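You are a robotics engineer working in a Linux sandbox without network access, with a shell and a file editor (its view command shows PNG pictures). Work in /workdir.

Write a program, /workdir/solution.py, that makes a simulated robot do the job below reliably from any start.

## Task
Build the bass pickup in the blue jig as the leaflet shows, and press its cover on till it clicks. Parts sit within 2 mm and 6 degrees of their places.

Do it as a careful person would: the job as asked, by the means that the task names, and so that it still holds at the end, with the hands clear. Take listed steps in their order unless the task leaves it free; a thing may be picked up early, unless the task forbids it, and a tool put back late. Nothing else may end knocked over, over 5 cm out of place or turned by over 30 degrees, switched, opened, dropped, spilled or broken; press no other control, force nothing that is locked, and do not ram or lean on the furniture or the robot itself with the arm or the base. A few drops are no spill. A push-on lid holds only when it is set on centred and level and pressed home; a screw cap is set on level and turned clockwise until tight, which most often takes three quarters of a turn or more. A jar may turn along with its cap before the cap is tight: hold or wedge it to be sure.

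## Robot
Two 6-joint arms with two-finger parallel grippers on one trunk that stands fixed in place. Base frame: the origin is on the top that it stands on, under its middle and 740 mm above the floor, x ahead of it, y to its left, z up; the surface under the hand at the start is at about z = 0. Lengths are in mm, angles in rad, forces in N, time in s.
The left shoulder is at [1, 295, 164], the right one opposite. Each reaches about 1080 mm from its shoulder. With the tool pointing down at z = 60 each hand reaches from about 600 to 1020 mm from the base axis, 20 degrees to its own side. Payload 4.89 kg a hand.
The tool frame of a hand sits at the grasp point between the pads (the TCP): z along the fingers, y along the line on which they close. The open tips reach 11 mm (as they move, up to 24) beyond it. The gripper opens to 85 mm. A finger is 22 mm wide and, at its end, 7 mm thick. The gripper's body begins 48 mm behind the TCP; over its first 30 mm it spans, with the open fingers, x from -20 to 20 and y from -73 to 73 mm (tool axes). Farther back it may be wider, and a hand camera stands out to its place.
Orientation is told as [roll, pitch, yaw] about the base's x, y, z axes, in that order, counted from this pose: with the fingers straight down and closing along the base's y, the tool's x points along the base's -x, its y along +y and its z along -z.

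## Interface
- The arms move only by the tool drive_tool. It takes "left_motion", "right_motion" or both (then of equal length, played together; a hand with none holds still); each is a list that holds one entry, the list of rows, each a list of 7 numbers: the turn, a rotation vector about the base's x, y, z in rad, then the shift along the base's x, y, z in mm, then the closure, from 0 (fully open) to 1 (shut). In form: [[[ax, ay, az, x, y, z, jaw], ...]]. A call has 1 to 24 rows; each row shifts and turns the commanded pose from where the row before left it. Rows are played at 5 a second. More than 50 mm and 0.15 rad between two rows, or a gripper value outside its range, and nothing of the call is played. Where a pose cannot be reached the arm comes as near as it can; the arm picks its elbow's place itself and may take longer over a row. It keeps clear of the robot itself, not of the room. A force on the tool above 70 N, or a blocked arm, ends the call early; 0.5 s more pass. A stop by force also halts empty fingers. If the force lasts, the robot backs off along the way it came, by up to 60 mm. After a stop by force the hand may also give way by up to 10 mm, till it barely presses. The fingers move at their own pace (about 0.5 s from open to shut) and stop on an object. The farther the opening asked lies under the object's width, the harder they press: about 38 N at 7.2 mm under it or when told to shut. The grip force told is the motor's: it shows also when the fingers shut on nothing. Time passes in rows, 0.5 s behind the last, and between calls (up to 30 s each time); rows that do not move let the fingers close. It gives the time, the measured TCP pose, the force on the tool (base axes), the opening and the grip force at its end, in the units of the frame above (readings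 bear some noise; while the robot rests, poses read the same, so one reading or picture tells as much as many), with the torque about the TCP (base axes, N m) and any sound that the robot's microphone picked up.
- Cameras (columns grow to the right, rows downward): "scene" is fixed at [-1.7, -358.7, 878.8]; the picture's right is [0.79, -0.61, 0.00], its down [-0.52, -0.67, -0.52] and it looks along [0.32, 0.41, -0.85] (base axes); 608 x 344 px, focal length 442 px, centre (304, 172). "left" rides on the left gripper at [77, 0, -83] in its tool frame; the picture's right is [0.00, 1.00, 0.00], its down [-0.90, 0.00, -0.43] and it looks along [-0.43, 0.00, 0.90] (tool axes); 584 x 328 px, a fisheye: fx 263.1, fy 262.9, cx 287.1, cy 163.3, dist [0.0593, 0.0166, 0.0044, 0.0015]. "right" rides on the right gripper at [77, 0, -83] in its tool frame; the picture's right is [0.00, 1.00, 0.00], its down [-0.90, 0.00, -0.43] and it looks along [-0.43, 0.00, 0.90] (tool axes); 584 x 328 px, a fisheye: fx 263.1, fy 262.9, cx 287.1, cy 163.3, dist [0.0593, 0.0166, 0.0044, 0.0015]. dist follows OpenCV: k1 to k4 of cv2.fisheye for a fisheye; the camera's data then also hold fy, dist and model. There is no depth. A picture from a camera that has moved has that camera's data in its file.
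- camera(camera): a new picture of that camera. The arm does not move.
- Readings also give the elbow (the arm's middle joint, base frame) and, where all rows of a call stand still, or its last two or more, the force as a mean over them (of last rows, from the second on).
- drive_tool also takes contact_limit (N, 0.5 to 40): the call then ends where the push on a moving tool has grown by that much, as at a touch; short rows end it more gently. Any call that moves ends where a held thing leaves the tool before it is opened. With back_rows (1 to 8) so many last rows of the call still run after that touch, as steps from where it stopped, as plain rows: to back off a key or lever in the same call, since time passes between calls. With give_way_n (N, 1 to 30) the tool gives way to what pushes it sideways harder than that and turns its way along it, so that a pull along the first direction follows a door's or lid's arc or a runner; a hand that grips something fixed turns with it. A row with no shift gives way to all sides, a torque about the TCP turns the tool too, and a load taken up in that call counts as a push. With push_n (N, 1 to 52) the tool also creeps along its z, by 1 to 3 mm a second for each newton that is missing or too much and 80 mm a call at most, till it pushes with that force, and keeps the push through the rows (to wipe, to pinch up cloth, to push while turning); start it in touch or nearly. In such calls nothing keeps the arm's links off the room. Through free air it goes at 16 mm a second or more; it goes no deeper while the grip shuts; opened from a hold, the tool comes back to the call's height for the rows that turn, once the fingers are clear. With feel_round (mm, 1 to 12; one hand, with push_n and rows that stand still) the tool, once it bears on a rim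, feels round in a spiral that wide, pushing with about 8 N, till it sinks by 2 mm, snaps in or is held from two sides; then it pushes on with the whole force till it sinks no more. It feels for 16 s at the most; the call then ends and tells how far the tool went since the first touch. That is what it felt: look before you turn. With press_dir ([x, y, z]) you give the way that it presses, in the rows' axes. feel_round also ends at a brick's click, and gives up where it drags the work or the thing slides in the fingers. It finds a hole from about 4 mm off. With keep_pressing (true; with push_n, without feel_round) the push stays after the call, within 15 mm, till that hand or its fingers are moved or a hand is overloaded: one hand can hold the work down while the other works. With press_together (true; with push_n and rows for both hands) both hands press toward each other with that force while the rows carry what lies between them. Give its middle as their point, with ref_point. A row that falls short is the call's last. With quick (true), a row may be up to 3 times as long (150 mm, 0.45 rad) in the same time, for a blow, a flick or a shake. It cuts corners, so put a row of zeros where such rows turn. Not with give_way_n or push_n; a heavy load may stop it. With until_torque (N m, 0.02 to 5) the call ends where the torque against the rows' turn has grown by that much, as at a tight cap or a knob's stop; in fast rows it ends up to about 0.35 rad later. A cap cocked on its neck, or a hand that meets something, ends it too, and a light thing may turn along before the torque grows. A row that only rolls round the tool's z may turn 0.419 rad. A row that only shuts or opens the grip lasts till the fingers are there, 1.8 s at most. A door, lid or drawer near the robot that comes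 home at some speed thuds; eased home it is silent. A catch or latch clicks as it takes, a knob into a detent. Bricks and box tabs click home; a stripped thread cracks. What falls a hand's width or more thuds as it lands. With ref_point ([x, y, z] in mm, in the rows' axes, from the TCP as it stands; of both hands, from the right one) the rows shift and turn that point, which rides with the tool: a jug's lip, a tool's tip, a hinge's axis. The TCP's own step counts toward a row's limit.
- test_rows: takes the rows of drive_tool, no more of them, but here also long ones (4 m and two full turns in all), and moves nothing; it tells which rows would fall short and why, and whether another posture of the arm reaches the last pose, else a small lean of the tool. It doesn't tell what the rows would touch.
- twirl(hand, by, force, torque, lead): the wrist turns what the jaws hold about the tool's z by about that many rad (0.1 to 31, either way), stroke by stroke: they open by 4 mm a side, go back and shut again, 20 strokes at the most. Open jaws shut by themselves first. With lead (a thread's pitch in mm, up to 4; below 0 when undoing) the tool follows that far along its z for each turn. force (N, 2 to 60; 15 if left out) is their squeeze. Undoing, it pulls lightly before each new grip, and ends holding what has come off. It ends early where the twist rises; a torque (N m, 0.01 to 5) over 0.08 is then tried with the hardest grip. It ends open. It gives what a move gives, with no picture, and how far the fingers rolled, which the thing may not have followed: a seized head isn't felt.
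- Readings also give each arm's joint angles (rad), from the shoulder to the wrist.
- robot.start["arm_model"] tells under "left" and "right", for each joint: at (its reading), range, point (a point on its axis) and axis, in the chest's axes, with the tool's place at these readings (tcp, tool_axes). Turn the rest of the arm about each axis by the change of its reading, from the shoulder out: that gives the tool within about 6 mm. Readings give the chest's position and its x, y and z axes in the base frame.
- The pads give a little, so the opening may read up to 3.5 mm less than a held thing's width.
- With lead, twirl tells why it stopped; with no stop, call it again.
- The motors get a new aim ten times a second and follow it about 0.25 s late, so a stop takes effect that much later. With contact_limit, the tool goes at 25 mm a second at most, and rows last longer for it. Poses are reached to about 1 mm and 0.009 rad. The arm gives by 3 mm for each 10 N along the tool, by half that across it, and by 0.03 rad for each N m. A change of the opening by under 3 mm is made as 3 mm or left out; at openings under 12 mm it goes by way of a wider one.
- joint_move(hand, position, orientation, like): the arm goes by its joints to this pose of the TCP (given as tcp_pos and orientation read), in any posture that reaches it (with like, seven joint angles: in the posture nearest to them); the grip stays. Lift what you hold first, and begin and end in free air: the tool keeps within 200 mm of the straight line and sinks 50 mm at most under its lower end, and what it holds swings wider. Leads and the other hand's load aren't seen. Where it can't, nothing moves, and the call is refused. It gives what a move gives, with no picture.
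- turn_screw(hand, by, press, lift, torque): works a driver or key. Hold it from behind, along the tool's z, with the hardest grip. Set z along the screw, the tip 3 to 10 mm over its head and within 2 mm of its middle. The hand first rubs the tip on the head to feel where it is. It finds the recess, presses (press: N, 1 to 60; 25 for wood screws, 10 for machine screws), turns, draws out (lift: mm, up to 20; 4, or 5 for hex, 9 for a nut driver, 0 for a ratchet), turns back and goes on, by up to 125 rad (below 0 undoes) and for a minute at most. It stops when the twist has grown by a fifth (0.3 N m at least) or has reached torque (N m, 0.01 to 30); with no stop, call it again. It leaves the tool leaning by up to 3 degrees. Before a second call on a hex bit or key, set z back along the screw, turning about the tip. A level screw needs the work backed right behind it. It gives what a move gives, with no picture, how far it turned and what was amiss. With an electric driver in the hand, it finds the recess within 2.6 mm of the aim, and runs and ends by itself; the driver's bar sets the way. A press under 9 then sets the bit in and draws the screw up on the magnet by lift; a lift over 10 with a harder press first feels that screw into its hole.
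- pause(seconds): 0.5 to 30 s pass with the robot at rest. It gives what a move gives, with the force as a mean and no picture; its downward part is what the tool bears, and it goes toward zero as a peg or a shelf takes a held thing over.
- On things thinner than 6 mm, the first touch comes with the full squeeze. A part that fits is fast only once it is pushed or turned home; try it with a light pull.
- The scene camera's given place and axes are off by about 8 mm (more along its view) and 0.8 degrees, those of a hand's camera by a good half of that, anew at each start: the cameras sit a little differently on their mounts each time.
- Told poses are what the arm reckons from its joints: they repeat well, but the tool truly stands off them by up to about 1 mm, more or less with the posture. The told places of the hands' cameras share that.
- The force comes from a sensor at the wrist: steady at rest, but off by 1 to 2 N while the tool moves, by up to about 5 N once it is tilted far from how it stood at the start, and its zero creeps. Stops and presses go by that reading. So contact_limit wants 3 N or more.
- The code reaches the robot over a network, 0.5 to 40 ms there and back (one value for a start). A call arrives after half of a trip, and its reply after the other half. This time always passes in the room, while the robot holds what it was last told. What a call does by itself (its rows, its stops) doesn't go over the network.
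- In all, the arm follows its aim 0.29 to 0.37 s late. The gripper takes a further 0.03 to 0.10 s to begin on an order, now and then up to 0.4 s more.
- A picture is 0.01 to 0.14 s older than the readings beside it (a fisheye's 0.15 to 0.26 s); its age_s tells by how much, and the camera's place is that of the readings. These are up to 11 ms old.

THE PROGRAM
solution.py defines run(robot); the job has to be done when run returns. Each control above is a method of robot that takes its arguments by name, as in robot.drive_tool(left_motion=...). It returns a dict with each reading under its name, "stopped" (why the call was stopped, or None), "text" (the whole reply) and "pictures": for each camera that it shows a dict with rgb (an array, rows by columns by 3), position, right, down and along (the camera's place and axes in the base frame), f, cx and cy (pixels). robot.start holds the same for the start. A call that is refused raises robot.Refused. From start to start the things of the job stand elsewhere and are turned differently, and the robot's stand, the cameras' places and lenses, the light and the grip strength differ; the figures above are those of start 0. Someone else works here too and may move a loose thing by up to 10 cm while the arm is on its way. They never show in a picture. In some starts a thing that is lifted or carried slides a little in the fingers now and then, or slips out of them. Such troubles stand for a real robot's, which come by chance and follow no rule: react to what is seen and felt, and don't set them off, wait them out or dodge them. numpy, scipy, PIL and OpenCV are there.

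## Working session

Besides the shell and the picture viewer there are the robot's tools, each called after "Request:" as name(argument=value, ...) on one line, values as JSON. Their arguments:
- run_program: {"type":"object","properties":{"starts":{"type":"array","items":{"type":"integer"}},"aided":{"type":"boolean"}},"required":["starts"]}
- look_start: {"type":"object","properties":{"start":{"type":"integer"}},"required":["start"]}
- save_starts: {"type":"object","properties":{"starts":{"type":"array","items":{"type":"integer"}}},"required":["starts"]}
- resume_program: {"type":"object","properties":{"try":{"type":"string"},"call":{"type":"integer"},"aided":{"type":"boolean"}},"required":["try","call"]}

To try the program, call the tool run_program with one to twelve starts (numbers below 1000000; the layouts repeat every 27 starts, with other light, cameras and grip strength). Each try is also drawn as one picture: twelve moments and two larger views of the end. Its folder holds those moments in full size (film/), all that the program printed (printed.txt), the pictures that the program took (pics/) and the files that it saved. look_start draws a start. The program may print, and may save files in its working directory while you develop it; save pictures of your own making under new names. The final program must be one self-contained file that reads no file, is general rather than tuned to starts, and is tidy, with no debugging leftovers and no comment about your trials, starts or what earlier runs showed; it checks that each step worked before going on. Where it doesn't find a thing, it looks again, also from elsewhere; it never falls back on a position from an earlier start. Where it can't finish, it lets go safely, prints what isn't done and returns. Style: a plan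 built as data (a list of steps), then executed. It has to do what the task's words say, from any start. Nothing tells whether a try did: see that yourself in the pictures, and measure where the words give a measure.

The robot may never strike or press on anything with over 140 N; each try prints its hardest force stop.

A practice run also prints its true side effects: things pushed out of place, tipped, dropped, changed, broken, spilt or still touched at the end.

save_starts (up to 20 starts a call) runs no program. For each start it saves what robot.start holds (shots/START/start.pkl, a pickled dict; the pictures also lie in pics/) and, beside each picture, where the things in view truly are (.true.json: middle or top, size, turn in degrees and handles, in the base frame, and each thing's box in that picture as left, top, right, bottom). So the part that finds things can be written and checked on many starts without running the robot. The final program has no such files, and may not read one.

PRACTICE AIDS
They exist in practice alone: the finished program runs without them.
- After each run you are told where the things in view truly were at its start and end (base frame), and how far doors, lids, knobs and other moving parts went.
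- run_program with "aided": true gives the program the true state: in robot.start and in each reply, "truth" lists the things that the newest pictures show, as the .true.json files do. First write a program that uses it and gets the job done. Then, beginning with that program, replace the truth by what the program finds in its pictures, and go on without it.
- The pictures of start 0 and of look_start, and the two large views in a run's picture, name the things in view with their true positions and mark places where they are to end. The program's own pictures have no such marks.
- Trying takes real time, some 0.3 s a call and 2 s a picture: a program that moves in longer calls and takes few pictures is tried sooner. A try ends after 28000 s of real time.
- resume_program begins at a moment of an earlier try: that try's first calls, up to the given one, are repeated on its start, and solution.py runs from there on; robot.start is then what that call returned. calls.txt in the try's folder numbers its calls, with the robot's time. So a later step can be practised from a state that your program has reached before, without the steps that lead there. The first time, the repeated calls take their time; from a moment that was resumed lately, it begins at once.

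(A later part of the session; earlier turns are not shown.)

```bash
cd /workdir && cat src/3_motion.py src/4_finding.py
```

```text
# ---------------------------------------------------------------- moving the arms

JAW_SPAN = 85.0
ELBOW_MOST = 2.70       # folded farther, an arm meets its own shoulder
WRIST_HIGH = 260.0      # from the TCP to the middle of the wrist
WORK_HIGH = 215.0       # up to this height of the TCP, a wrist passes under the shelf
UNSEEN_TOP = 42.0       # loose parts that were not noticed stay below this


class Arm:
    """One arm: its joints, its camera, where it was last told to be and what it holds."""

    def __init__(self, name, start):
        self.name = name
        model = start["arm_model"][name]
        chest = frame(*start["chest position"])
        chest[:3, :3] = np.array(start["chest axes"]).T
        joints = [k for k, axis in enumerate(model["axis"]) if any(axis)]
        self.rest, self.range = np.array(model["at"])[joints], np.array(model["range"])[joints]
        self.range[2, 1] = min(self.range[2, 1], ELBOW_MOST + 0.05)
        self.points = apply(chest, np.array(model["point"])[joints])
        self.axes = unit(np.array(model["axis"])[joints]) @ chest[:3, :3].T
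        self.rest_hand = frame(*model["tcp"])
        self.rest_hand[:3, :3] = Rotation.from_matrix(np.array(model["tool_axes"]).T * [-1, 1, -1]).as_matrix()
        self.rest_hand = chest @ self.rest_hand
        self.aim = np.r_[start[name + "_tcp_pos"], start[name + "_orientation"]]
        self.opening = JAW_SPAN
        self.camera = inv(frame(*self.aim)) @ camera_frame(start["pictures"][name])
        self.tint, self.pictures = tint_of(start["pictures"][name]), 1
        self.mount, self.calibrated, self.parked = np.eye(4), False, False
        self.held, self.span = None, 0.0        # what it holds, and how wide that is
        self.grip = self.taken = np.eye(4)      # the held thing in the hand's frame: now and as taken
        self.middle = 0.0       # where along the hand's y its camera sees the pads meet

    def forward(self, angles):
        """The joints' points and axes, and the hand's frame."""
        turns = Rotation.from_rotvec(self.axes * (angles - self.rest)[:, None]).as_matrix()
        turn, offset, points, axes = np.eye(3), np.zeros(3), [], []
        for point, axis, own in zip(self.points, self.axes, turns):
            points.append(turn @ point + offset)
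            axes.append(turn @ axis)
            turn = turn @ own
            offset = points[-1] - turn @ point
        hand = np.eye(4)
        hand[:3, :3], hand[:3, 3] = turn, offset
        return np.array(points), np.array(axes), hand @ self.rest_hand

    def solve(self, pose):
        """The joint angles for a pose, with its yaw taken as it is wound; None if out of range."""
        goal, angles = frame(*pose), self.rest.copy()
        wrist, rest_wrist = (spot(hand, (0, 0, WRIST_HIGH)) - self.points[0] for hand in (goal, self.rest_hand))
        swing = wrap(np.arctan2(wrist[1], wrist[0]) - np.arctan2(rest_wrist[1], rest_wrist[0]))
        angles[0] += swing * self.axes[0, 2]
        angles[-1] += (pose[5] - yaw_of(self.rest_hand) - swing) * self.axes[-1, 2]
        for _ in range(25):
            points, axes, hand = self.forward(angles)
            turn = Rotation.from_matrix(goal[:3, :3] @ hand[:3, :3].T).as_rotvec()
            error = np.r_[goal[:3, 3] - hand[:3, 3], 200 * turn]
            if norm(error) < 1:
                return angles if self.leeway(angles) > 0.05 else None
            rows = np.hstack([np.cross(axes, hand[:3, 3] - points), 200 * axes]).T
            change = np.linalg.solve(rows.T @ rows + 100 * np.eye(6), rows.T @ error)
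            angles = angles + change / max(1, abs(change).max() / 0.4)
        return None

    def leeway(self, angles):
        """How far the joints are from their ends, and the elbow and wrist from lying straight."""
        return min((angles - self.range[:, 0]).min(), (self.range[:, 1] - angles).min(),
                   angles[2] - 0.3, abs(np.sin(angles[4])) - 0.25)

    def links(self, angles):
        """Points along the forearm and the wrist, which are some 60 mm thick round them."""
        points, axes, hand = self.forward(angles)
        elbow, first, second, third = points[2:]
        chain = [elbow, first, second, second + axes[4] * ((third - second) @ axes[4]), spot(hand, (0, 0, 190))]
        return np.vstack([np.linspace(a, b, 6) for a, b in zip(chain, chain[1:])])

    def skin(self, opening):
        """Points on the hand and on what it holds, in the hand's frame."""
        held = [apply(self.grip, skin(self.held.shape.boxes, 8))] if self.held else []
        return np.vstack([hand_skin(opening)] + held)


def between(first, second, step, turn):
    """Poses from the first (left out) to the second, no farther apart than a step and a turn."""
    change = second - first
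    count = max(1, int(np.ceil(max(norm(change[:3]) / step, abs(change[3:]).sum() / turn))))
    return [first + change * k / count for k in range(1, count + 1)]


def rows_through(poses, opening):
    rows = []
    for first, second in zip(poses, poses[1:]):
        turn = Rotation.from_euler("xyz", second[3:]) * Rotation.from_euler("xyz", first[3:]).inv()
        turn = turn.as_rotvec() * (abs(second[3:] - first[3:]).max() > 1e-9)
        rows.append([*map(float, turn), *map(float, second[:3] - first[:3]), 1 - float(opening) / JAW_SPAN])
    return rows


class Rig:
    """The robot, and the room as far as it is known: plans ways through it and drives them."""

    def __init__(self, robot):
        self.robot, self.reading = robot, robot.start
        self.arms = {name: Arm(name, robot.start) for name in ("right", "left")}
        self.bench = self.leaflet = None
        self.body = [Thing(TRUNK, np.eye(4))] + [Thing(ARM_FOOT, frame(*arm.points[0, :2])) for arm in self.arms.values()]
        self.room = []
        self.loose = []
        self.clicked = False

    def set_bench(self, place):
        self.bench, self.leaflet = Thing(TRAYS, place), Thing(LEAFLET, place @ LEAFLET_FRAME)
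        self.room = [self.bench, self.leaflet, Thing(FURNITURE, place), Thing(BENCH_TOP, place)]

    def obstacles(self, *but):
        held = [arm.held for arm in self.arms.values()]
        return [thing for thing in self.room + self.body + self.loose if thing not in but and thing not in held]

    def pose(self, arm, near=None):
        """The pose that an arm last told, its yaw wound like that of its aim or of another pose near by."""
        told = frame(*self.reading[arm.name + "_tcp_pos"], *self.reading[arm.name + "_orientation"])
        return pose_of(told, (arm.aim if near is None else near)[5])

    def force(self, arm):
        return np.array(self.reading[arm.name + "_contact_force"])

    def width(self, arm):
        return self.reading[arm.name + "_width"]

    def drive(self, arm, *goals, step=45.0, turn=0.14, opening=None, settle=0, **options):
        """Go straight from goal to goal. Tells whether the way was gone to its end."""
        arm.opening = arm.opening if opening is None else float(np.clip(opening, 0, JAW_SPAN))
        arm.parked = False
        poses = [arm.aim]
        for goal in goals:
            poses += between(poses[-1], np.array(goal, float), step, turn)
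        poses += [poses[-1]] * settle
        while len(poses) > 1:
            part, poses = poses[:25], poses[24:]
            self.reading = self.robot.drive_tool(**{arm.name + "_motion": [rows_through(part, arm.opening)]},
                                                 **options)
            self.clicked |= bool(re.search("heard:.*(snap|click)", self.reading["text"]))
            reached, stopped = self.pose(arm, part[len(part) // 2]), self.reading["stopped"] or ""
            if arm.held:
                arm.held.frame = frame(*reached) @ arm.grip
                if "left the tool" in stopped or self.width(arm) < arm.span - 4.5:
                    arm.aim, name, arm.held = reached, arm.held.shape.name, None
                    raise Trouble(f"the {name} slipped out of the fingers")
            if "row's line" in stopped:
                dense = np.vstack([np.linspace(a, b, 200) for a, b in zip(part, part[1:])])
                arm.aim = dense[norm((dense - reached) * [1, 1, 1, 50, 50, 50], axis=1).argmin()]
                return False
            if stopped or "out of reach" in self.reading["text"] or "push_n" in options:
                arm.aim = reached
                return False
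            arm.aim = part[-1].copy()
            if norm(self.force(arm)) < 2:
                arm.aim += 0.3 * (reached - part[-1])
        return True

    def creep(self, arm, *goals, force=4.0, step=1.5, settle=1):
        """Go slowly from goal to goal. Tells whether the hand met no such force."""
        return self.drive(arm, *goals, step=step, contact_limit=force, settle=settle)

    def set_opening(self, arm, opening):
        self.drive(arm, arm.aim, opening=opening)

    def look(self, arm):
        """Take a picture. Where the camera is told to ride on the hand is averaged over all of them."""
        picture = self.robot.camera(camera=arm.name)["pictures"][arm.name]
        arm.pictures += 1
        change = step_between(frame(*self.pose(arm)) @ arm.camera, camera_frame(picture))
        arm.camera = arm.camera @ nudge(change / arm.pictures)
        return View(picture, arm, self.width(arm))

    def clearance(self, points, poses, things):
        return gaps(np.vstack([apply(frame(*pose), points) for pose in poses]), things).min()

    def reaches(self, arm, pose):
        """Whether the joints allow a pose with the forearm and wrist clear of the room."""
        angles = arm.solve(pose)
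        return angles is not None and gaps(arm.links(angles), self.room, 80.0).min() > 68

    def short_rows(self, arm, poses):
        """The rows of a way that the robot itself finds out of reach, counted back from the last."""
        rows = rows_through([arm.aim] + list(poses), arm.opening)
        try:
            text = self.robot.test_rows(**{arm.name + "_motion": [rows]})["text"]
        except self.robot.Refused:
            return [len(rows)]
        listed = re.search(r"short: row ([\d, ]+)", text)
        return [len(rows) - int(row) for row in re.findall(r"\d+", listed[1])] if listed else [len(rows)] * ("short" in text)

    def route(self, arm, goal, opening, then=()):
        """A free way to a goal: up, across (if need be by the middle of the bench) and down."""
        points, things = arm.skin(max(opening, self.width(arm))), self.obstacles()
        if not all(self.reaches(arm, pose) for pose in (goal, *then)):
            return None
        middle = (arm.aim + goal) / 2
        hub = np.r_[self.bench.position[0] + 10, middle[1], 0, 0, 0, middle[5]]
        for height, vias in itertools.product((0, 95, 130, 170, WORK_HIGH), ([], [hub])):
            ends = [np.r_[pose[:2], max(pose[2], height), pose[3:]] for pose in (arm.aim, goal)]
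            level = ends[:1] + [raised(via, (ends[0][2] + ends[1][2]) / 2) for via in vias] + ends[1:]
            across = [pose for a, b in zip(level, level[1:]) for pose in between(a, b, 25, 0.2)]
            lowest = min(apply(frame(*pose), points)[:, 2].min() for pose in ends + across)
            if lowest < UNSEEN_TOP or self.clearance(points, across, things) < 10:
                continue
            if self.clearance(arm.skin(opening), between(ends[1], goal, 15, 1), things) < 1:
                return None
            if not all(self.reaches(arm, pose) for pose in across[::2]):
                continue
            way = [pose for pose, before in zip(level + [goal], [arm.aim] + level) if norm(pose - before) > 1e-6] or [goal]
            poses = [arm.aim] + way + list(then)
            short = self.short_rows(arm, [pose for a, b in zip(poses, poses[1:]) for pose in between(a, b, 200, 0.7)])
            if not short:
                return way
            if min(short) <= len(then):
                return None
        return None

    def travel(self, arm, goal, opening=None, then=()):
        """Go to a goal by a free way, if there is one that also allows the poses after it."""
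        opening = arm.opening if opening is None else opening
        self.park(next(other for other in self.arms.values() if other is not arm))
        if arm.aim[2] > WORK_HIGH + 80:
            self.drive(arm, np.r_[arm.aim[:2], WORK_HIGH, arm.aim[3:]])
        way = self.route(arm, goal, self.width(arm) if arm.held else opening, then)
        if way is None:
            return False
        if not self.drive(arm, *way, opening=opening, step=35 if arm.held else 48, settle=2):
            raise Trouble(f"the {arm.name} arm was stopped on its way")
        return True

    def come_forward(self, arm, bench):
        """Take a hand out from under the shelf. The wrist leads at the height that it has, so that the
        fingers rise over the leaflet if they are behind it."""
        x, y, z, *_, yaw = arm.aim
        middle = 300 if bench is None else bench[0, 3]
        swing = [(x, y, max(z, 260) + WRIST_HIGH * (1 - np.cos(lean)), 0, -lean, yaw) for lean in (0.2, 0.45, 0.7)]
        if x > middle + 170 and not self.drive(arm, *swing, (middle + 60, y, 250, 0, 0, yaw), step=35, turn=0.1):
            raise Trouble(f"the {arm.name} arm could not come out from under the shelf")

    def park(self, arm):
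        """Lift an arm high up before its own shoulder, where the other one can pass under it."""
        if arm.parked:
            return
        base = arm.points[0]
        goal = np.array([base[0] + 255, base[1] - 135 * np.sign(base[1]), 500, 0, 0, 0])
        near = np.r_[goal[:2], max(arm.aim[2], WORK_HIGH), goal[3:]]
        way = self.route(arm, near, self.width(arm)) if self.room and arm.aim[2] < WORK_HIGH else None
        if not self.drive(arm, *(way or [np.r_[arm.aim[:2], near[2], arm.aim[3:]], near]), goal):
            raise Trouble(f"the {arm.name} arm could not be parked")
        arm.parked = True

    def windings(self, arm, place):
        """The poses of a hand's frame, one for each way to wind the wrist to it."""
        pose = pose_of(place)
        return [pose + [0, 0, 0, 0, 0, turns * 2 * np.pi] for turns in (-1, 0, 1)
                if abs(pose[5] + turns * 2 * np.pi) < 4.7]

    def face(self, arm, point, distance, yaw, pitch):
        """Bring a point into the free part of the camera's picture, as nearly in the way asked as
        the room allows. Tells whether it allows any way."""
        choices = sorted(itertools.product(np.arange(-4, 5) * np.pi / 4, (0, -0.25, 0.3, -0.55, 0.6), (1, 1.25, 1.6)),
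                         key=lambda c: 0.5 * abs(c[0]) + 2 * abs(c[1]) + 2.5 * (c[2] - 1))
        opening = arm.opening if arm.held else JAW_SPAN
        points = arm.skin(opening)
        for turn, lean, farther in choices:
            place = frame(*point, pitch=pitch + lean, yaw=yaw + turn)
            place = place @ frame(*(-arm.camera[:3, 3] - distance * farther * np.array([0.247, 0, -0.969])))
            for pose in sorted(self.windings(arm, place), key=lambda p: abs(p[5] - arm.aim[5])):
                if self.clearance(points, [pose], self.obstacles()) > 12 and self.travel(arm, pose, opening):
                    return True
        return False
# ---------------------------------------------------------------- finding things in pictures

# How far a thing may be from a guess, along and about its own axes.
LYING_LEVEL = (2.5, 2.5, 0.3, 0.003, 0.003, 0.04)
LYING_ASKEW = (3, 3, 3, 0.12, 0.08, 0.05)
LYING_TUMBLED = (3, 3, 3, 0.2, 0.12, 0.05)


def views_of(thing, views, others=(), most=4):
    """The pictures that show a thing best."""
    def worth(view):
        return len(visible_edges(thing, view, others)[0]) / norm(view.eye - thing.position) ** 2
    ranked = sorted(((worth(view), k) for k, view in enumerate(views)), reverse=True)
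    return [views[k] for value, k in ranked[:most] if value > 0.15 * ranked[0][0]]


def colour_of(thing, view, others):
    points = apply(thing.frame, thing.shape.face)
    points = points[view.shows(points, [other for other in others if other is not thing])]
    return np.median(view.sample(view.project(points)[None])[0], 0) if len(points) > 3 else None


def has_its_colour(thing, views, others=()):
    """Whether a thing's top has the right colour in any picture; glare may spoil it in some."""
    for colour in (colour_of(thing, view, others) for view in views):
        if colour is not None:
            red, green, blue = np.log(colour + 10)
            grey = abs(red - blue) < 0.2
            if {PLATE: green - blue > 0.5 and red - green < 0.48 * (green - blue),
                    SPACER: grey and colour[1] > 120, COVER: colour[1] < 100}.get(thing.shape.kind, grey):
                return True
    return False


def has_room(thing, others):
    """Whether a thing neither sticks in the bench nor in anything large."""
    points = apply(thing.frame, skin(thing.shape.boxes, 6))
    return min(points[:, 2].min(), gaps(points, [other for other in others if other.shape is not POLE]).min()) > -3


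def pin_down(thing, views, others):
    """Fit a thing to pictures as lying level, or askew where they clearly show it so."""
    home_in(thing, views, LYING_LEVEL, others, tries=250)
    fit([thing], views, LYING_LEVEL, others)
    level = agreement([thing], views, others)
    if level < 0.85:
        askew = Thing(thing.shape, thing.frame)
        home_in(askew, views, LYING_ASKEW, others, rounds=5)
        fit([askew], views, LYING_ASKEW, others)
        if agreement([askew], views, others) > level + 0.12:
            thing.frame = askew.frame


def find_parts(shape, views, others, count, feet):
    """Up to so many more things of a shape that lie more or less level in the pictures, at one of
    several heights; the first of these is the likeliest."""
    guesses = [(merit, Thing(shape, place), view) for view in views
               for merit, place in match_outline(shape, view, Chart(view.middle()[:2], (190, 190), 1.5), feet[0])]
    found, tried = [], []
    for _, thing, view in sorted(guesses, key=lambda guess: -guess[0]):
        known = [*others, *found]
        if len(found) == count or len(tried) > count + 8:
            break
        taken = tried + [other.position for other in known if other.shape.kind is shape or feet[0] < JIG.high[2] / 2]
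        if any(norm(thing.position[:2] - place[:2]) < 8 for place in taken) or not has_its_colour(thing, [view], known):
            continue
        tried.append(thing.position)
        near = views_of(thing, views, known)
        way = (view.eye - thing.position) / (view.eye[2] - thing.position[2] - shape.face[0, 2])
        frames = np.array([frame(*way * (foot - feet[0])) @ thing.frame for foot in feet])
        thing.frame = frames[support(thing, frames, near, known, 2.0).argmax()]
        pin_down(thing, near, known)
        if (tilt_of(thing.frame) < 0.45 and has_room(thing, others)
                and agreement([thing], near, known) > 0.6 and has_its_colour(thing, near, known)):
            found.append(thing)
    return found


def find_tumbled(shape, views, grounds, things):
    """A list of one flat part that leans or stands on its side, or of none. Only those edges count
    that nothing known accounts for."""
    views = [view.without(grounds, things) for view in views]
    guesses = [(merit, place, view.eye) for view in views
               for merit, place in match_outline(shape, view, Chart(view.middle()[:2], (190, 190), 1.5), 12.0)]
    middle, top = frame(z=shape.face[0, 2] / 2), shape.face[0, 2] / 2 + 12
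    steps = nudge(np.random.default_rng(0).normal(size=(500, 6)) * [4, 3, 0, 0, 0, 0.04])
    found, tried = [], []
    for _, place, eye in sorted(guesses, key=lambda guess: -guess[0]):
        if len(tried) == 5 or any(norm(place[:3, 3] - other) < 8 for other in tried):
            continue
        tried.append(place[:3, 3])
        places = place @ middle @ steps
        places[:, :3, 3] += np.linspace(-12, 45, len(steps))[:, None] * (eye - place[:3, 3]) / (eye[2] - top)
        near, starts = views_of(Thing(shape, place), views, things), []
        for roll, pitch in itertools.product(np.arange(-3, 5) * np.pi / 8, (0, -0.25, 0.25)):
            frames = places @ frame(roll=roll, pitch=pitch) @ inv(middle)
            merits = support(Thing(TUMBLED[shape], frames[len(frames) // 2]), frames, near, [], 2.0, most=60)
            starts.append((merits.max(), Thing(TUMBLED[shape], frames[merits.argmax()])))
        for _, thing in sorted(starts, key=lambda start: -start[0])[:4]:
            home_in(thing, near, LYING_TUMBLED, things, rounds=6)
            fit([thing], near, LYING_TUMBLED, things)
            if has_room(thing, things):
                found.append((agreement([thing], near, things), thing))
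    return [thing for merit, thing in sorted(found, key=lambda item: -item[0])[:1] if merit > 0.5]


def in_rack_hole(trays, points, radius):
    return (norm(apply(inv(trays.frame), points)[:, None, :2] - RACK_HOLES, axis=2) < radius).any(1)


def ground(grounds, points):
    """The height of what lies under points: the bench or one of the grounds. The first of these is
    the trays, whose rack has holes."""
    height = np.zeros(len(points))
    for thing in grounds:
        local, boxes = apply(inv(thing.frame), points)[:, None, :2], thing.shape.boxes
        over = ((local > boxes[:, 0, :2]) & (local < boxes[:, 1, :2])).all(2)
        height = np.maximum(height, (over * (boxes[:, 1, 2] + thing.position[2])).max(1))
    return np.where(in_rack_hole(grounds[0], points, POLE_RADIUS + 1) & (height < RACK_TOP + 1), TRAY_TOP, height)


def resting(grounds, things, places, attitudes):
    """The frames of pole pieces at level places and in attitudes (tilt and its bearing), let down
    to the ground. Those that would stick in something or topple over are left out."""
    turns = Rotation.from_euler("yz", attitudes).as_matrix()
    frames = np.tile(np.eye(4), (len(places), len(turns), 1, 1))
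    frames[..., :3, :3], frames[..., :2, 3] = turns, places[:, None]
    frames = frames.reshape(-1, 4, 4)
    half, radius = POLE_LONG / 2, POLE_RADIUS
    upright, flat = frames[:, 2, 2] > 0.9999, frames[:, 2, 2] < 0.01
    foot = np.c_[radius * ~upright, np.zeros(len(frames)), -half * ~flat]
    foot = frames[:, :3, 3] + np.einsum("nij,nj->ni", frames[:, :3, :3], foot)
    frames[:, 2, 3] = ground(grounds, foot) - foot[:, 2]
    outline = np.vstack([ring(0, 0, z, radius, 6, (-0.52, 5.76))[:, :3] for z in (-half, 0, half)]
                        + [[(radius, 0, z) for z in np.linspace(-half, half, 9)], [(0, 0, -half)]])
    points = apply(frames, outline)
    gap = gaps(points.reshape(-1, 3), [grounds[0], *things], 3.0).reshape(points.shape[:2])
    gap = np.minimum(gap, points[..., 2])
    across = ((points - frames[:, None, :3, 3])[..., :2] * (foot - frames[:, :3, 3])[:, None, :2]).sum(2) <= 0
    propped = upright | flat | ((gap < 1) & across & (points[..., 2] > points[..., 2].min(1)[:, None] + 3)).any(1)
    racked = in_rack_hole(grounds[0], apply(frames, [(0, 0, -half)])[:, 0], 2.5) & (frames[:, 2, 2] > 0.9)
    return frames[((gap.min(1) > -1) & propped) | racked]


def pole_merit(frames, views, things, blur):
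    """How well pole pieces at many frames would lie on the pictures' edges, from -1 to 1. Their top
    rim, lower rim and flanks count, and for those that lie, the streaks of the mirrored room."""
    half = POLE_LONG / 2
    streaks = [line((x, y, -half), (x, y, half), 6, 3) for x, y, *_ in ring(0, 0, 0, POLE_RADIUS, 8, (-1.2, 1.2))]
    edges = np.vstack([POLE.edges] + streaks)
    rims, flanks = edges[:, 5] == 0, (edges[:, 5] != 0) & (edges[:, 0] == 0)
    kinds = np.array([rims & (edges[:, 2] > 0), rims & (edges[:, 2] < 0), flanks, ~rims & ~flanks])
    upright, lying = np.array([(0.55, 0.13, 0.32, 0), (0.28, 0.22, 0.28, 0.22)]) @ (kinds / kinds.sum(1, keepdims=True))
    shares = lying + (upright - lying) * frames[:, 2, 2:3] ** 2
    total, weights = np.zeros(len(frames)), np.zeros(len(frames))
    for view in views:
        away = norm(frames[:, :3, 3] - view.eye, axis=1)
        weight = (150 / away) ** 2 * (away < 340) * view.sees(frames[:, :3, 3], things)
        for batch in np.array_split(np.flatnonzero(weight), np.count_nonzero(weight) // 3000 + 1):
            if len(batch):
                _, pixels, normals = trace(view, facing(POLE, frames[batch], view.eye), edges)
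                total[batch] += weight[batch] * (edge_support(view, pixels, normals, blur) * shares[batch]).sum(1)
        weights += weight
    return total / (weights + 0.25)


def busy_places(views, grounds, things, chart):
    """For each place of a chart, how much the pictures show edges that run more than one way."""
    points = chart.points(0)
    points[..., 2] = np.maximum(ground(grounds, points.reshape(-1, 3)).reshape(points.shape[:2]) + 4, 11)
    total, weights = 0, 0.15
    for view in views:
        edges = view.edge_map(0)
        busy = cv2.GaussianBlur(norm(edges, axis=2), (0, 0), 5) - norm(view.edge_map(5), axis=2)
        away = norm(points - view.eye, axis=2)
        weight = (150 / away) ** 2 * (away < 340) * view.sees(points.reshape(-1, 3), things).reshape(away.shape)
        total, weights = total + weight * np.sqrt(view.sample(view.project(points), busy).clip(0)), weights + weight
    return total / weights


def attitude_of(place):
    return tilt_of(place), np.arctan2(place[1, 2], place[0, 2])


def pin_down_pole(place, views, grounds, things):
    """The best frame for a pole piece near a guess, and its merit."""
    for size in (1, 0.35):
        tilt, bearing = attitude_of(place)
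        steps = size * np.linspace(-1, 1, 5)
        tilts = [tilt] if tilt < 0.05 or tilt > 1.55 else np.clip(tilt + 0.16 * steps, 0.2, 1.35)
        attitudes = list(itertools.product(tilts, [0] if tilt < 0.05 else bearing + 0.2 * steps))
        places = Chart(place[:2, 3], (1.5 * size, 1.5 * size), 0.5 * size).points(0)[..., :2].reshape(-1, 2)
        frames = np.vstack([[place], resting(grounds, things, places, attitudes)])
        merits = pole_merit(frames, views, things, 0.8)
        place = frames[merits.argmax()]
    return merits.max(), place


def find_poles(views, grounds, things, chart, count):
    """Up to so many pole pieces within a chart, however they stand, lean or lie, with their merits."""
    views = [view.without(grounds, things) for view in views]
    busy = ndimage.grey_closing(busy_places(views, grounds, things, chart), int(18 / chart.cell))
    places = chart.points(0)[busy >= max(0.35, np.sort(busy.ravel())[-min(1500, busy.size)])][:, :2]
    attitudes = [(tilt, turn * np.pi * k / number) for k in range(18) for tilt, turn, number in (
        (0, 0, 1), (0.33, 2, 8), (0.6, 2, 12), (0.87, 2, 16), (1.14, 2, 16), (np.pi / 2, 1, 12)) if k < number]
    if not len(places):
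        return []
    frames = np.vstack([resting(grounds, things, some, attitudes) for some in np.array_split(places, len(places) // 100 + 1)])
    merits = pole_merit(frames, views, things, 1.2)
    found = []
    while len(frames) and merits.max() > 0.11 and len(found) < count + 6:
        near = norm(frames[:, :3, 3] - frames[merits.argmax(), :3, 3], axis=1) < 9.5
        kinds = np.digitize(frames[:, 2, 2], [0.01, 0.9999])
        fits = [pin_down_pole(frames[np.where(near & (kinds == kind), merits, -1).argmax()], views, grounds, things)
                for kind in set(kinds[near])]
        merit, place = max(fits, key=lambda item: item[0] - 0.04 * (0.01 < item[1][2, 2] < 0.9999))
        found.append((merit, Thing(POLE, place)))
        rest = ~near & (norm(frames[:, :3, 3] - place[:3, 3], axis=1) > 9.5)
        frames, merits = frames[rest], merits[rest]
    return sorted(found, key=lambda item: -item[0])


def find_cloth(views, bench):
    """The room that the red cloth may take, as far as no picture shows it empty."""
    cell = 12.0
    chart, heights = Chart(bench.position[:2], (360, 660), cell), np.arange(cell / 2, 175, cell)
    points = np.stack([chart.points(z) for z in heights], 2)
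    red, clear = np.zeros(points.shape[:3]), np.zeros(points.shape[:3], bool)
    for view in views:
        mask = ndimage.binary_closing(np.pad(view.cloth, 20, "edge"), iterations=8)
        mask = ndimage.binary_fill_holes(mask)[20:-20, 20:-20]
        seen = view.shows(points.reshape(-1, 3)).reshape(red.shape)
        pixels = view.project(points).reshape(len(chart.xs), -1, 2)
        hit = view.sample(pixels, mask.astype(np.float32)).reshape(red.shape) > 0.5
        red, clear = red + (seen & hit), clear | (seen & ~hit)
    labels, count = ndimage.label(np.logical_and.accumulate((red >= 2) & ~clear, 2))
    if not count:
        return []
    body = labels == np.bincount(labels.ravel())[1:].argmax() + 1
    boxes = [box(chart.xs[i] + np.array([-cell, cell]) / 2, chart.ys[np.flatnonzero(body[i, :, k])[[0, -1]]],
                 (0, heights[k] + cell))
             for i in range(len(chart.xs)) for k in range(0, len(heights), 2) if body[i, :, k].any()]
    return [Thing(Shape("cloth", boxes), np.eye(4))] if boxes else []


def lettering(jig, side, views, others):
    """How much white lettering one long side of the jig shows; None if no picture shows that side."""
    points = apply(jig.frame, skin([box(50, (50.3 * side,) * 2, (6, 14))], 0.7))
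    def frontal(view):
        toward = view.eye - points.mean(0)
        return side * toward @ jig.frame[:3, 1] / norm(toward) ** 2 * view.shows(points[::9], others).mean() ** 3
    view = max(views, key=frontal)
    if frontal(view) < 1 / 900:
        return None
    red = view.sample(view.project(points[view.shows(points, others)])[None])[0, :, 0]
    return np.log((np.percentile(red, 90) + 10) / (np.percentile(red, 20) + 10))
```

```bash
cd /workdir && sed -n 1,135p src/2_vision.py
```

```text
# ---------------------------------------------------------------- pictures

def camera_frame(picture):
    result = np.eye(4)
    axes = np.array([picture["right"], picture["down"], picture["along"]], float).T
    result[:3, :3] = Rotation.from_matrix(axes).as_matrix()
    result[:3, 3] = picture["position"]
    return result


def tint_of(picture):
    """The colour cast of a camera, from the greys in one of its pictures."""
    logs = np.log(cv2.GaussianBlur(np.asarray(picture["rgb"], np.float32), (0, 0), 1) + 1).reshape(-1, 3)
    logs = logs[(logs.min(1) > 3.5) & (logs.max(1) < 5.5)]
    casts, tint = logs - logs.mean(1, keepdims=True), np.zeros(3, np.float32)
    for radius in (0.25, 0.1, 0.06):
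        tint = np.median(np.vstack([[tint], casts[norm(casts - tint, axis=1) < radius]]), 0)
    return np.exp(tint)


class View:
    """A picture with its lens, its place and the hand that shows in it."""

    def __init__(self, picture, arm=None, opening=85.0):
        self.rgb = np.asarray(picture["rgb"], np.float32)
        self.focal = np.array([picture["f"], picture.get("fy", picture["f"])])
        self.centre = np.array([picture["cx"], picture["cy"]])
        self.bend = np.array(picture["dist"]) if picture.get("model") == "fisheye" else None
        self.told, self.arm, self.fingers = camera_frame(picture), arm, []
        self.slack = np.eye(4)
        self.edge_maps, self.outlines_only = {}, False
        if arm is not None:
            self.rgb = np.minimum(self.rgb / arm.tint, 255 / arm.tint.max())
            self.hand = self.told @ inv(arm.camera)
            grown = np.array(finger_boxes(opening)) + np.array([-1.0, 1.0])[:, None] * [1.2, 0.3, 1.2]
            self.fingers = [Thing(Shape("fingers", grown), self.hand)]

    @property
    def frame(self):
        return self.told if self.arm is None else self.told @ self.arm.mount @ self.slack

    @property
    def eye(self):
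        return self.frame[:3, 3]

    def middle(self):
        """The point of the bench in the middle of the part of the picture that no finger hides."""
        way = self.frame[:3, :3] @ [0, -0.15, 1]
        return self.eye - way * self.eye[2] / min(way[2], -0.5)

    def project(self, points):
        place = self.frame
        local = (points - place[:3, 3]) @ place[:3, :3]
        aside = np.hypot(local[..., 0], local[..., 1]) + 1e-9
        angle = np.arctan2(aside, local[..., 2])
        if self.bend is None:
            radius = np.tan(np.minimum(angle, 1.4))
        else:
            radius = angle * (1 + angle ** 2 * np.polyval(self.bend[::-1], angle ** 2))
        return local[..., :2] * (radius / aside)[..., None] * self.focal + self.centre

    def inside(self, pixels, border=4):
        size = np.array(self.rgb.shape[1::-1])
        within = ((pixels > border) & (pixels < size - 1 - border)).all(-1)
        return within if self.bend is None else within & (norm(pixels - self.centre, axis=-1) < 300)

    def shows(self, points, things=()):
        return self.inside(self.project(points)) & ~hidden(points, self.eye, [*things, *self.fingers])

    def sees(self, points, things=()):
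        """Which points it shows, and not behind the cloth."""
        column, row = np.clip(self.project(points).round(), 0, np.array(self.rgb.shape[1::-1]) - 1).astype(int).T
        return self.shows(points, things) & ~self.cloth[row, column]

    def sample(self, pixels, image=None, how=cv2.INTER_LINEAR):
        """The picture's values at a table of pixels."""
        return cv2.remap(self.rgb if image is None else image, pixels.astype(np.float32), None, how,
                         borderMode=cv2.BORDER_REPLICATE)

    def edge_map(self, blur):
        if blur not in self.edge_maps:
            self.edge_maps[blur] = cv2.GaussianBlur(self.edge_map(0), (0, 0), blur) if blur else edge_map(self.rgb)
        return self.edge_maps[blur]

    def colours(self):
        """The logarithms of the red, the green and the blue."""
        return np.moveaxis(np.log(cv2.GaussianBlur(self.rgb, (0, 0), 1) + 8), 2, 0)

    def cloth(self):
        """Where the picture shows the red cloth."""
        red, green, blue = self.colours()
        return ndimage.binary_opening((red - green > 0.36) & (green - blue < 0.35 * (red - green)), np.ones((5, 5)))

    def blueness(self):
        """The same picture in black and white: white where it is blue."""
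        red, _, blue = self.colours()
        result = copy.copy(self)
        result.rgb = np.dstack([np.interp(blue - red, [0.08, 0.2], [0, 255]).astype(np.float32)] * 3)
        result.edge_maps, result.outlines_only = {}, True
        return result

    def without(self, grounds, things):
        """The same picture, blind to the cloth, to things and to the known edges and empty holes of
        what they lie on."""
        blind = self.cloth.astype(np.uint8)
        for thing in [*things, *self.fingers]:
            for solid in thing.shape.boxes if thing not in grounds else ():
                pixels = self.project(apply(thing.frame, skin([solid], 15)))
                cv2.fillConvexPoly(blind, cv2.convexHull(pixels.round().astype(np.int32)), 1)
        known = np.zeros(blind.shape + (2,), np.float32)
        for ground in grounds:
            for hole in ground.shape.holes:
                _, pixels, normals = trace(self, ground.frame, ring(*hole, POLE_RADIUS + 0.15, 16))
                clear = edge_support(self, pixels + np.array([-1, 0, 1])[:, None, None] * normals, normals, 0).max(0)
                if ndimage.uniform_filter1d(clear, 4, mode="wrap").min() > 0.5:
                    cv2.fillConvexPoly(blind, cv2.convexHull(pixels.round().astype(np.int32)), 1)
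            _, pixels, normals = trace(self, ground.frame, visible_edges(ground, self, grounds[1:])[0])
            for pixel, normal in zip(pixels, normals):
                ends = [tuple(int(16 * v) for v in pixel + 4 * side * normal[::-1] * [-1, 1]) for side in SIDES]
                cv2.line(known, *ends, (normal[0] ** 2 - normal[1] ** 2, 2 * normal[0] * normal[1]), 3, shift=4)
        edges = self.edge_map(0) * (1 - cv2.dilate(blind, np.ones((5, 5))))[..., None]
        result = copy.copy(self)
        result.edge_maps = {0: edges * ((unit(edges) * known).sum(2, keepdims=True) < 0.7)}
        return result


def edge_map(rgb):
    """For each pixel an edge's doubled direction, of length 1 for a clear edge and 0 for none."""
    image = cv2.GaussianBlur(np.log(rgb + 25), (0, 0), 0.8)
    across, down = (cv2.Sobel(image, -1, dx, 1 - dx, scale=1 / 8) for dx in (1, 0))
    doubled = np.dstack([(across ** 2 - down ** 2).sum(2), 2 * (across * down).sum(2)])
    return doubled / (norm(doubled, axis=2, keepdims=True) + 0.035 ** 2)
```

```bash
cd /workdir && cat src/5_grips.py src/6_scout.py
```

```text
# ---------------------------------------------------------------- choosing grips

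# `direct` tells whether a part so held may go straight to its seat.
Grasp = namedtuple("Grasp", "cost hand width opening direct")
HOVER = 45.0            # how far short of a thing the hand stops to look at it
GRIP_DEPTHS = {PLATE: (5.0, 4.0, 3.3), SPACER: (4.5,), MAGNET: (4.0,), COIL: (5.0,), COVER: (11.0, 7.0)}
HALF_TURNS = (np.eye(4), frame(yaw=np.pi))
POLE_REACH = tip_reach(2 * POLE_RADIUS)
STEEPEST = 1.1          # how far the hand leans to take a lying pole piece by its end


def flat_grasps(thing):
    """Sets of ways to take a flat part across its width. It is held near its top, so that the
    fingers leave room for its neighbours in the jig. Where they cannot get under the baseplate's
    thin edge, they take it by the two pins at one of its ends. A part that stands on its side is
    taken across its thickness."""
    kind, roll = thing.shape.kind, np.arctan2(thing.frame[2, 1], thing.frame[2, 2])
    top, wide, holds = kind.face[0, 2], width_of(kind), []
    asides = {end * aside for aside in (0, 6, 12, 20, 30, 40, 50) for end in SIDES if aside < kind.high[0]}
    if abs(roll) < 0.95:
        holds += [(2 * rank + abs(aside) / 5, frame(x=aside, z=top - depth), wide, abs(aside) <= 20)
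                  for rank, depth in enumerate(GRIP_DEPTHS[kind]) for aside in asides]
    if kind is PLATE:
        holds += [(6, frame(x=(PIN_X - inward) * end, z=top + 4), 2 * (ROW_Y + PIN_RADIUS), True)
                  for end in SIDES for inward in (2, -3)]
    elif abs(roll) > 0.6:
        flank = frame(z=top / 2, roll=-np.sign(roll) * np.pi / 2)
        holds += [(8 + abs(aside) / 5, flank @ frame(x=aside, z=wide / 2 - 6), top, False) for aside in asides]
    for (cost, tips, width, direct), turn in itertools.product(holds, HALF_TURNS):
        hand = thing.frame @ tips @ frame(z=tip_reach(width)) @ turn
        yield [Grasp(cost + (play < 8), hand, width, width + play, direct and thing.shape is kind) for play in (12, 6.5)]


def foot_room(x, z, slant):
    """How high the finger tips would stay over the bench if they stood a pole piece on it, whose
    middle lies at x and z from theirs. Nil at a slant at which the rest of the hand would not."""
    return (POLE_LONG / 2 - 11 * abs(np.sin(slant)) - x * np.sin(slant) - z * np.cos(slant)) * (-1.1 < slant < 0.62)


def pole_grasps(pole):
    """Sets of ways to take a pole piece, one for each attitude of the hand. Best is a grip from above
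    on an upright one; next, one by which it can be stood up; last, one by which to lay it elsewhere:
    across it or by both its ends."""
    tilt, bearing = attitude_of(pole.frame)
    upright = tilt < 0.05
    x, z = (ticks.ravel() for ticks in np.meshgrid(np.arange(-16, 16.1), np.arange(-8, 4, 0.5)))
    along = np.linspace(-POLE_LONG / 2, POLE_LONG / 2, 77)
    if upright:
        attitudes = itertools.product(np.arange(16) * np.pi / 8, (0, -0.2, 0.2, 0.45, 0.7))
    else:
        attitudes = itertools.product((bearing, bearing + np.pi), np.arange(-0.6, STEEPEST + 0.05, 0.1))
    for yaw, pitch in attitudes:
        slant = wrap(tilt * np.cos(yaw - bearing) - pitch, np.pi)
        on_pad = (abs(x[:, None] + along * np.sin(slant)) < 10) & (z[:, None] + along * np.cos(slant) > 1)
        contact, foot = POLE_LONG * on_pad.mean(1), foot_room(x, z, slant)
        direct = upright & (abs(slant) < 0.25) & (foot > 10.5)
        costs = np.select([contact < 3, direct, foot > 2, contact > 6],
                          [np.inf, 6 * abs(slant) + abs(contact - 4.2) + 0.2 * abs(x) + 0.3 * (14 - foot).clip(0),
                           10 + 3 * abs(slant) + (6 - contact).clip(0) + (5 - foot).clip(0) + 0.1 * abs(x),
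                           26 + 4 * abs(pitch) + 0.3 * (14 - contact).clip(0) + 0.1 * abs(x)], np.inf)
        attitude = frame(*pole.position, pitch=pitch, yaw=yaw)
        yield [Grasp(costs[k] + (play < 8), attitude @ nudge([-x[k], 0, POLE_REACH - z[k], 0, 0, 0]),
                     2 * POLE_RADIUS, 2 * POLE_RADIUS + play, direct[k])
               for k in np.argsort(costs)[:30 if upright else 250] if costs[k] < np.inf for play in (11, 6.5)]
    for side, pitch in itertools.product(SIDES if tilt > 1.5 else (), (0, -0.25, 0.25, 0.5, 0.75)):
        attitude = frame(*pole.position, pitch=pitch, yaw=bearing + side * np.pi / 2)
        yield [Grasp(34 + 4 * abs(pitch) + 0.3 * abs(aside) + high + (play < 8),
                     attitude @ frame(x=aside, z=POLE_REACH + high - 3), POLE_LONG, POLE_LONG + play, False)
               for aside in (0, -4, 4, -8, 8) for high in (0, 1, 2) for play in (11, 6.5)]


def backed(pose, by):
    """A hand's pose drawn back along its fingers."""
    return np.r_[spot(frame(*pose), (0, 0, by)), pose[3:]]


def roomy_grasps(thing, others):
    """Of each set of ways to take a thing, the best for which the hand has room."""
    found = []
    near, close = ([other for other in others if gaps(thing.position[None], [other], far)[0] < far] for far in (330, 90))
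    for grasps in filter(None, pole_grasps(thing) if thing.shape is POLE else flat_grasps(thing)):
        tips = [apply(grasp.hand, swept_tips(grasp.width, grasp.opening)) for grasp in grasps]
        rooms = np.minimum.reduceat(gaps(np.vstack(tips), close, 8.0), np.cumsum([0, *map(len, tips[:-1])]))
        roomy = [grasp._replace(cost=grasp.cost + 6 / (1 + max(room, 0)))
                 for grasp, room in zip(grasps, rooms) if room > 0.4]
        for grasp in sorted(roomy, key=lambda grasp: grasp.cost)[:4]:
            points = hand_skin(grasp.opening)
            points = points[points[:, 2] > 9 - POLE_REACH]
            if gaps(apply(grasp.hand, np.vstack([points, points + [0, 0, HOVER / 2]])), near, 8.0).min() > 1:
                found.append(grasp)
                break
    return found


def ways_out(thing, others, bearings):
    """Level shifts, the shortest first, by which a thing would slide to where a hand has room for it."""
    outline = apply(thing.frame, skin(thing.shape.boxes, 6))
    allowed = np.minimum(gaps(outline, others), 0) - 1.2
    ways = [np.array([np.cos(bearing), np.sin(bearing), 0]) for bearing in bearings]
    for length in range(10, 121, 10):
        ways = [way for way in ways if all((gaps(outline + (length + more) * way, others) > allowed).all() for more in (-5, 0, 5))]
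        for way in ways:
            if roomy_grasps(Thing(thing.shape, frame(*(length - 5) * way) @ thing.frame), others):
                yield (length + 5) * way


def touches(thing):
    """The frames of an upright hand whose shut finger tips would bear on a thing's top."""
    outline = apply(thing.frame, skin(thing.shape.boxes[:1] if thing.shape.kind is PLATE else thing.shape.boxes, 3))
    middle = (outline.min(0) + outline.max(0)) / 2
    for aside, turn in itertools.product((0, -4, 4, -7, 7), range(4)):
        hand = frame(*middle[:2], yaw=yaw_of(thing.frame)) @ frame(y=aside, yaw=(turn + 1) * np.pi / 2)
        under = (abs(apply(inv(hand), outline)[:, :2]) < (10, 6)).all(1)
        if under.any():
            yield hand @ frame(z=outline[under, 2].max() + tip_reach(0))
# ---------------------------------------------------------------- looking round

# Where to look, in the bench's frame: x, y, the camera's distance, the hand's yaw and pitch.
TOUR = [(-70, 205, 200, 0, 0.25), (60, 215, 230, 0, 0), (40, 220, 230, -1.57, 0.1),
        (40, -120, 210, -1.57, 0.25), (-110, -130, 200, -1.57, 0.25), (-150, -190, 200, 0, 0.25),
        (-210, -320, 220, 0, 0.5), (-130, -310, 200, 0, 0.25), (-120, -270, 210, 1.57, 0.25),
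        (40, -250, 230, 1.57, 0.25), (10, -280, 230, 0, 0.1), (70, -190, 220, 0, 0)]
SWEEP = [(-190, 40, 0), (-80, 60, 1.57), (50, 60, 0), (50, 180, 1.57), (-70, 190, 0), (-190, 170, 1.57),
         (-190, 310, 0), (-70, 310, 1.57), (60, 310, 0), (60, 430, 1.57), (-70, 430, 0), (-190, 430, 1.57)]
ROUND_THE_JIG = [(190, 0, 0), (190, -0.9, 0.5), (170, -1.9, 0.1), (190, -2.6, 0.4), (190, 0.9, 0.5), (170, 1.9, 0.1)]
STOCK = {COVER: 1, PLATE: 1, SPACER: 2, COIL: 2, MAGNET: 2, POLE: 10}
LEFT_TRAY = (PLATE, SPACER, MAGNET)

# How far a thing may be from where it was, along and about its own axes.
ON_THE_BENCH = (2.0, 2.0, 0.5, 0.002, 0.002, 0.02)
IN_ITS_PLAY = np.array([0.6, 0.6, 1e-4, 1e-6, 1e-6, 0.007])


class Scout:
    """Takes the pictures and keeps track of where the jig and the parts are."""

    def __init__(self, robot):
        self.rig = Rig(robot)
        self.arm = self.rig.arms["right"]
        self.built = {}
        self.mishaps = []       # places at which a part could not be taken

    def look(self):
        return self.rig.look(self.arm)

    def look_at(self, point, distance, yaw=None, pitch=0.25):
        """A list of one picture of a point, or of none if the hand cannot get there."""
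        yaw = self.arm.aim[5] if yaw is None else yaw
        return [self.look()] if self.rig.face(self.arm, point, distance, yaw, pitch) else []

    def screens(self, *but):
        """What may hide something from a camera."""
        things = self.rig.loose + self.rig.body + [self.rig.leaflet]
        return [thing for thing in things if thing not in but and thing.shape.name != "cloth"]

    def stock(self, shape):
        """The things of a shape that are known to lie about."""
        return [thing for thing in self.rig.loose if thing.shape.kind is shape and thing not in self.built.values()]

    def missing(self, shape):
        return STOCK[shape] - sum(thing.shape.kind is shape for thing in self.rig.loose)

    def find_bench(self):
        rig, pictures = self.rig, self.rig.robot.start["pictures"]
        views = [View(pictures["scene"])] + [View(pictures[name], arm) for name, arm in rig.arms.items()]
        place = find_trays(views)
        for name in ("left", "right"):
            rig.come_forward(rig.arms[name], place)
            rig.park(rig.arms[name])
        if place is None:
            views = [View(rig.robot.camera(camera="scene")["pictures"]["scene"])]
            place = find_trays(views + [rig.look(arm) for arm in rig.arms.values()])
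        if place is None:
            raise Trouble("the trays are nowhere to be seen")
        rig.set_bench(place)

    def find_jig(self):
        """The jig's frame, give or take half a turn, and the pictures in which it was found."""
        bench, views = self.rig.bench.frame, []
        chart = Chart(spot(bench, (-60, 0, 0))[:2], (260, 300), 3)
        screens = [self.rig.leaflet, *self.rig.body]
        for x, y in ((-20, 0), (-70, 120), (-70, -120), (-150, 0), (40, 120), (40, -120)):
            for view in self.look_at(spot(bench, (x, y, 0)), 300, 0.0):
                view.fingers += [copy.copy(self.arm.held)] if self.arm.held else []
                views.append(view)
                place = find_blue_jig(views, chart, screens)
                if place is not None:
                    return place, views
        raise Trouble("the jig is nowhere to be seen")

    def calibrate_camera(self):
        """Calibrate the camera of the arm in use on the jig. Tells the pictures taken for that."""
        arm, jig = self.arm, self.built["jig"]
        views = [view for distance, yaw, pitch in ROUND_THE_JIG
                 for view in self.look_at(spot(jig.frame, (0, 0, 25)), distance, yaw, pitch)]
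        target, others = Thing(JIG, levelled(jig.frame)), self.screens(jig)
        calibrate(arm, [view.blueness() for view in views], [target], others, (24, 20, 16, 12, 8, 6, 5, 5))
        calibrate(arm, views, [target], others, (4, 3, 2.5, 2, 1.5, 1.25))
        if agreement([target], views, others) < 0.7:
            raise Trouble(f"the {arm.name} camera could not be calibrated")
        shift(list(self.built.values()), target.frame)
        arm.calibrated = True
        return views

    def use(self, arm):
        self.arm = arm
        if not arm.calibrated:
            self.calibrate_camera()

    def tour(self):
        return [view for x, y, distance, yaw, pitch in TOUR
                for view in self.look_at(spot(self.rig.bench.frame, (x, y, TRAY_TOP)), distance, yaw, pitch)]

    def grounds(self, point):
        """What a pole piece at a point may lie on."""
        on_jig = gaps(np.array([point]), [self.built["jig"]], 60.0)[0] < 35
        return [self.rig.bench] + [thing for thing in self.built.values() if on_jig and thing.shape is not POLE]

    def inspect(self, pole, views=()):
        """Take a close look at a pole piece from two sides from which it shows. Tells whether it is one."""
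        others, close = self.screens(pole), []

        def telling(views):
            return [view for view in views if view.sees(pole.position[None], others)[0]]

        for yaw in yaw_of(self.rig.bench.frame) + np.array([0, 1.57, -1.57, 3.14]):
            if len(close) < 2:
                close += telling(self.look_at(pole.position, 150, yaw, -0.1))
        pole.views = views_of(pole, telling(views), others, 2) + close
        found = find_poles(pole.views, self.grounds(pole.position), others, Chart(pole.position[:2], (12, 12), 1.5), 1)
        if not found or found[0][0] < 0.17:
            return False
        pole.frame = found[0][1].frame
        return True

    def take_stock(self, shape, views, chart, on_jig=False):
        """Add the things of a shape that the pictures show and that are not known yet."""
        if shape is POLE:
            grounds = self.grounds(self.built["jig"].position) if on_jig else [self.rig.bench]
            for merit, pole in find_poles(views, grounds, self.screens(), chart, self.missing(POLE)):
                doubts = sum(norm(pole.position - place) < 7 for place in self.mishaps)
                sure = merit > 0.3 and tilt_of(pole.frame) < 0.05 and len(views) >= len(TOUR) / 2 and not doubts
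                if self.missing(POLE) > 0 and doubts < 3 and (sure or self.inspect(pole, views)):
                    self.rig.loose.append(pole)
            return
        low = [TRAY_TOP, 0.0, BLOCK_TOP] if shape in (COIL, COVER) else [BLOCK_TOP, TRAY_TOP, 0.0]
        for feet in ([foot + np.array([0, -4, 4]) for foot in (34, 45, 23)] if on_jig else [low, [3, 0, 6, 20]]):
            if self.missing(shape):
                self.rig.loose += find_parts(shape, views, self.screens(), self.missing(shape), feet)

    def face_the_label(self, views):
        """Turn the jig's frame so that its lettered side is toward -y, as in the leaflet."""
        jig = self.built["jig"]
        for side in (None, *SIDES):
            if side:
                views = views + self.look_at(spot(jig.frame, (0, 50 * side, 10)), 180,
                                             yaw_of(jig.frame) - side * np.pi / 2, -0.3)
            front, back = (lettering(jig, side, views, self.screens(jig)) for side in SIDES)
            if front is not None or back is not None:
                if (0.22 if front is None else front) < (0.22 if back is None else back):
                    jig.frame = jig.frame @ HALF_TURNS[1]
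                return

    def survey(self):
        """Find the bench and the jig, calibrate the camera on them, and find the parts."""
        rig = self.rig
        self.find_bench()
        jig = self.built["jig"] = Thing(JIG, self.find_jig()[0])
        rig.loose.append(jig)
        of_jig, views = self.calibrate_camera(), self.tour()
        place = find_trays(of_jig + views)
        trays = Thing(TRAYS, rig.bench.frame if place is None else place)
        home_in(trays, views, (4, 4, 0, 0, 0, 0.015), [jig], tries=300)
        calibrate(self.arm, of_jig + views, [jig, trays], [], (3, 2.5, 2, 1.5, 1.25))
        rig.set_bench(trays.frame)
        rig.loose += find_cloth(views, trays)
        self.face_the_label(of_jig + views)
        for shape in STOCK:
            self.take_stock(shape, views, Chart(spot(trays.frame, (-50, -220, 0))[:2], (240, 190), 2))

    def seek(self, shape, views, chart, on_jig=False):
        """Take stock when a flat part may have fallen, and so may lean or stand on its side."""
        loose, count = self.rig.loose, len(self.rig.loose)
        for high in sorted({False, on_jig}):
            if self.missing(shape):
                self.take_stock(shape, views, chart, high)
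        if shape is not POLE:
            doubtful = [thing for thing in loose[count:]
                        if agreement([thing], views_of(thing, views), self.screens(thing)) < 0.8][-1:]
            if doubtful or self.missing(shape):
                for thing in find_tumbled(shape, views, self.grounds(self.built["jig"].position), self.screens(*doubtful)):
                    if not doubtful or tilt_of(thing.frame) > 0.06:
                        loose[:] = [other for other in loose if other not in doubtful] + [thing]

    def search(self, shape, point):
        """Look for the missing things of a shape at a point, round it, and at last all over the bench."""
        views, (x0, y0, _), bench = [], point, self.rig.bench.frame
        on_jig = len(self.grounds([x0, y0, 0])) > 1
        for reach, stops in ((50, [(-30, 0, 0), (20, 35, 1.57), (20, -35, -1.57)]),
                             (170, [(90, 0, 0), (0, -90, -1.57), (-90, 0, 0), (0, 90, 1.57)])):
            views += [view for x, y, yaw in stops for view in self.look_at([x0 + x, y0 + y, 8 + 22 * on_jig], 190, yaw)]
            self.seek(shape, views, Chart((x0, y0), (reach, reach), 2), on_jig)
            if not self.missing(shape):
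                return
        for side in sorted(SIDES, key=lambda side: -side * (y0 - bench[1, 3])):
            views = [view for x, y, yaw in SWEEP for view in self.look_at(spot(bench, (x, y * side, 0)), 230, yaw * side)]
            self.seek(shape, views, Chart(spot(bench, (-50, 240 * side, 0))[:2], (290, 300), 2))
            if not self.missing(shape):
                return

    def relocate(self, thing, point):
        """Forget where a thing was, and search for it from a point."""
        self.rig.loose.remove(thing)
        self.search(thing.shape.kind, point)

    def review(self, shape):
        """When no thing of a shape can be taken: make sure of the pole pieces in the way, which may
        have been knocked elsewhere, and search for those things that are missing."""
        for pole in self.stock(POLE):
            if gaps(pole.position[None], self.stock(shape))[0] < 25 and not self.inspect(pole):
                self.rig.loose.remove(pole)
        if self.missing(shape):
            self.search(shape, spot(self.rig.bench.frame, (0, 205 if shape in LEFT_TRAY else -205, 0)))

    def confirm(self, thing):
        """Whether a thing still lies where it did, as far as a new picture tells; its frame is fitted to that."""
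        others, before, view = self.screens(thing), thing.frame, self.look()
        if thing.shape is POLE:
            grounds = self.grounds(thing.position)
            blind = [each.without(grounds, others) for each in (view, *thing.views)]
            if view.sees(thing.position[None])[0] and pin_down_pole(before, blind[:1], grounds, others)[0] < 0.12:
                return False
            thing.frame = pin_down_pole(before, blind, grounds, others)[1]
            return True
        home_in(thing, [view], (1.2, 1.2, 0.2, 0, 0, 0.02), others, tries=200)
        fit([thing], [view], (2, 2, 0.3, 0.004, 0.004, 0.03), others, expected=before)
        return agreement([thing], [view], others) > 0.45

    def refit(self, view, play):
        """Fit the jig and what is built in it to a picture: all as one, then the parts within a
        share of their play. Tells whether the jig still stands there."""
        jig, *parts = self.built.values()
        others, before = self.screens(), jig.frame
        fit([jig, *parts], [view], ON_THE_BENCH, others, expected=levelled(before))
        if agreement([jig, *parts], [view], others) < 0.4:
            shift([jig, *parts], before)
            return False
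        if parts and play:
            fit(parts, [view], play * IN_ITS_PLAY, others)
        return True

    def follow_jig(self):
        """Find the jig again after it has been moved."""
        built, (place, views) = list(self.built.values()), self.find_jig()
        shift(built, place @ HALF_TURNS[int(place[:3, 0] @ built[0].frame[:3, 0] < 0)])
        fit(built, views, ON_THE_BENCH, self.screens(self.arm.held), (4, 3, 2, 1.5))
```

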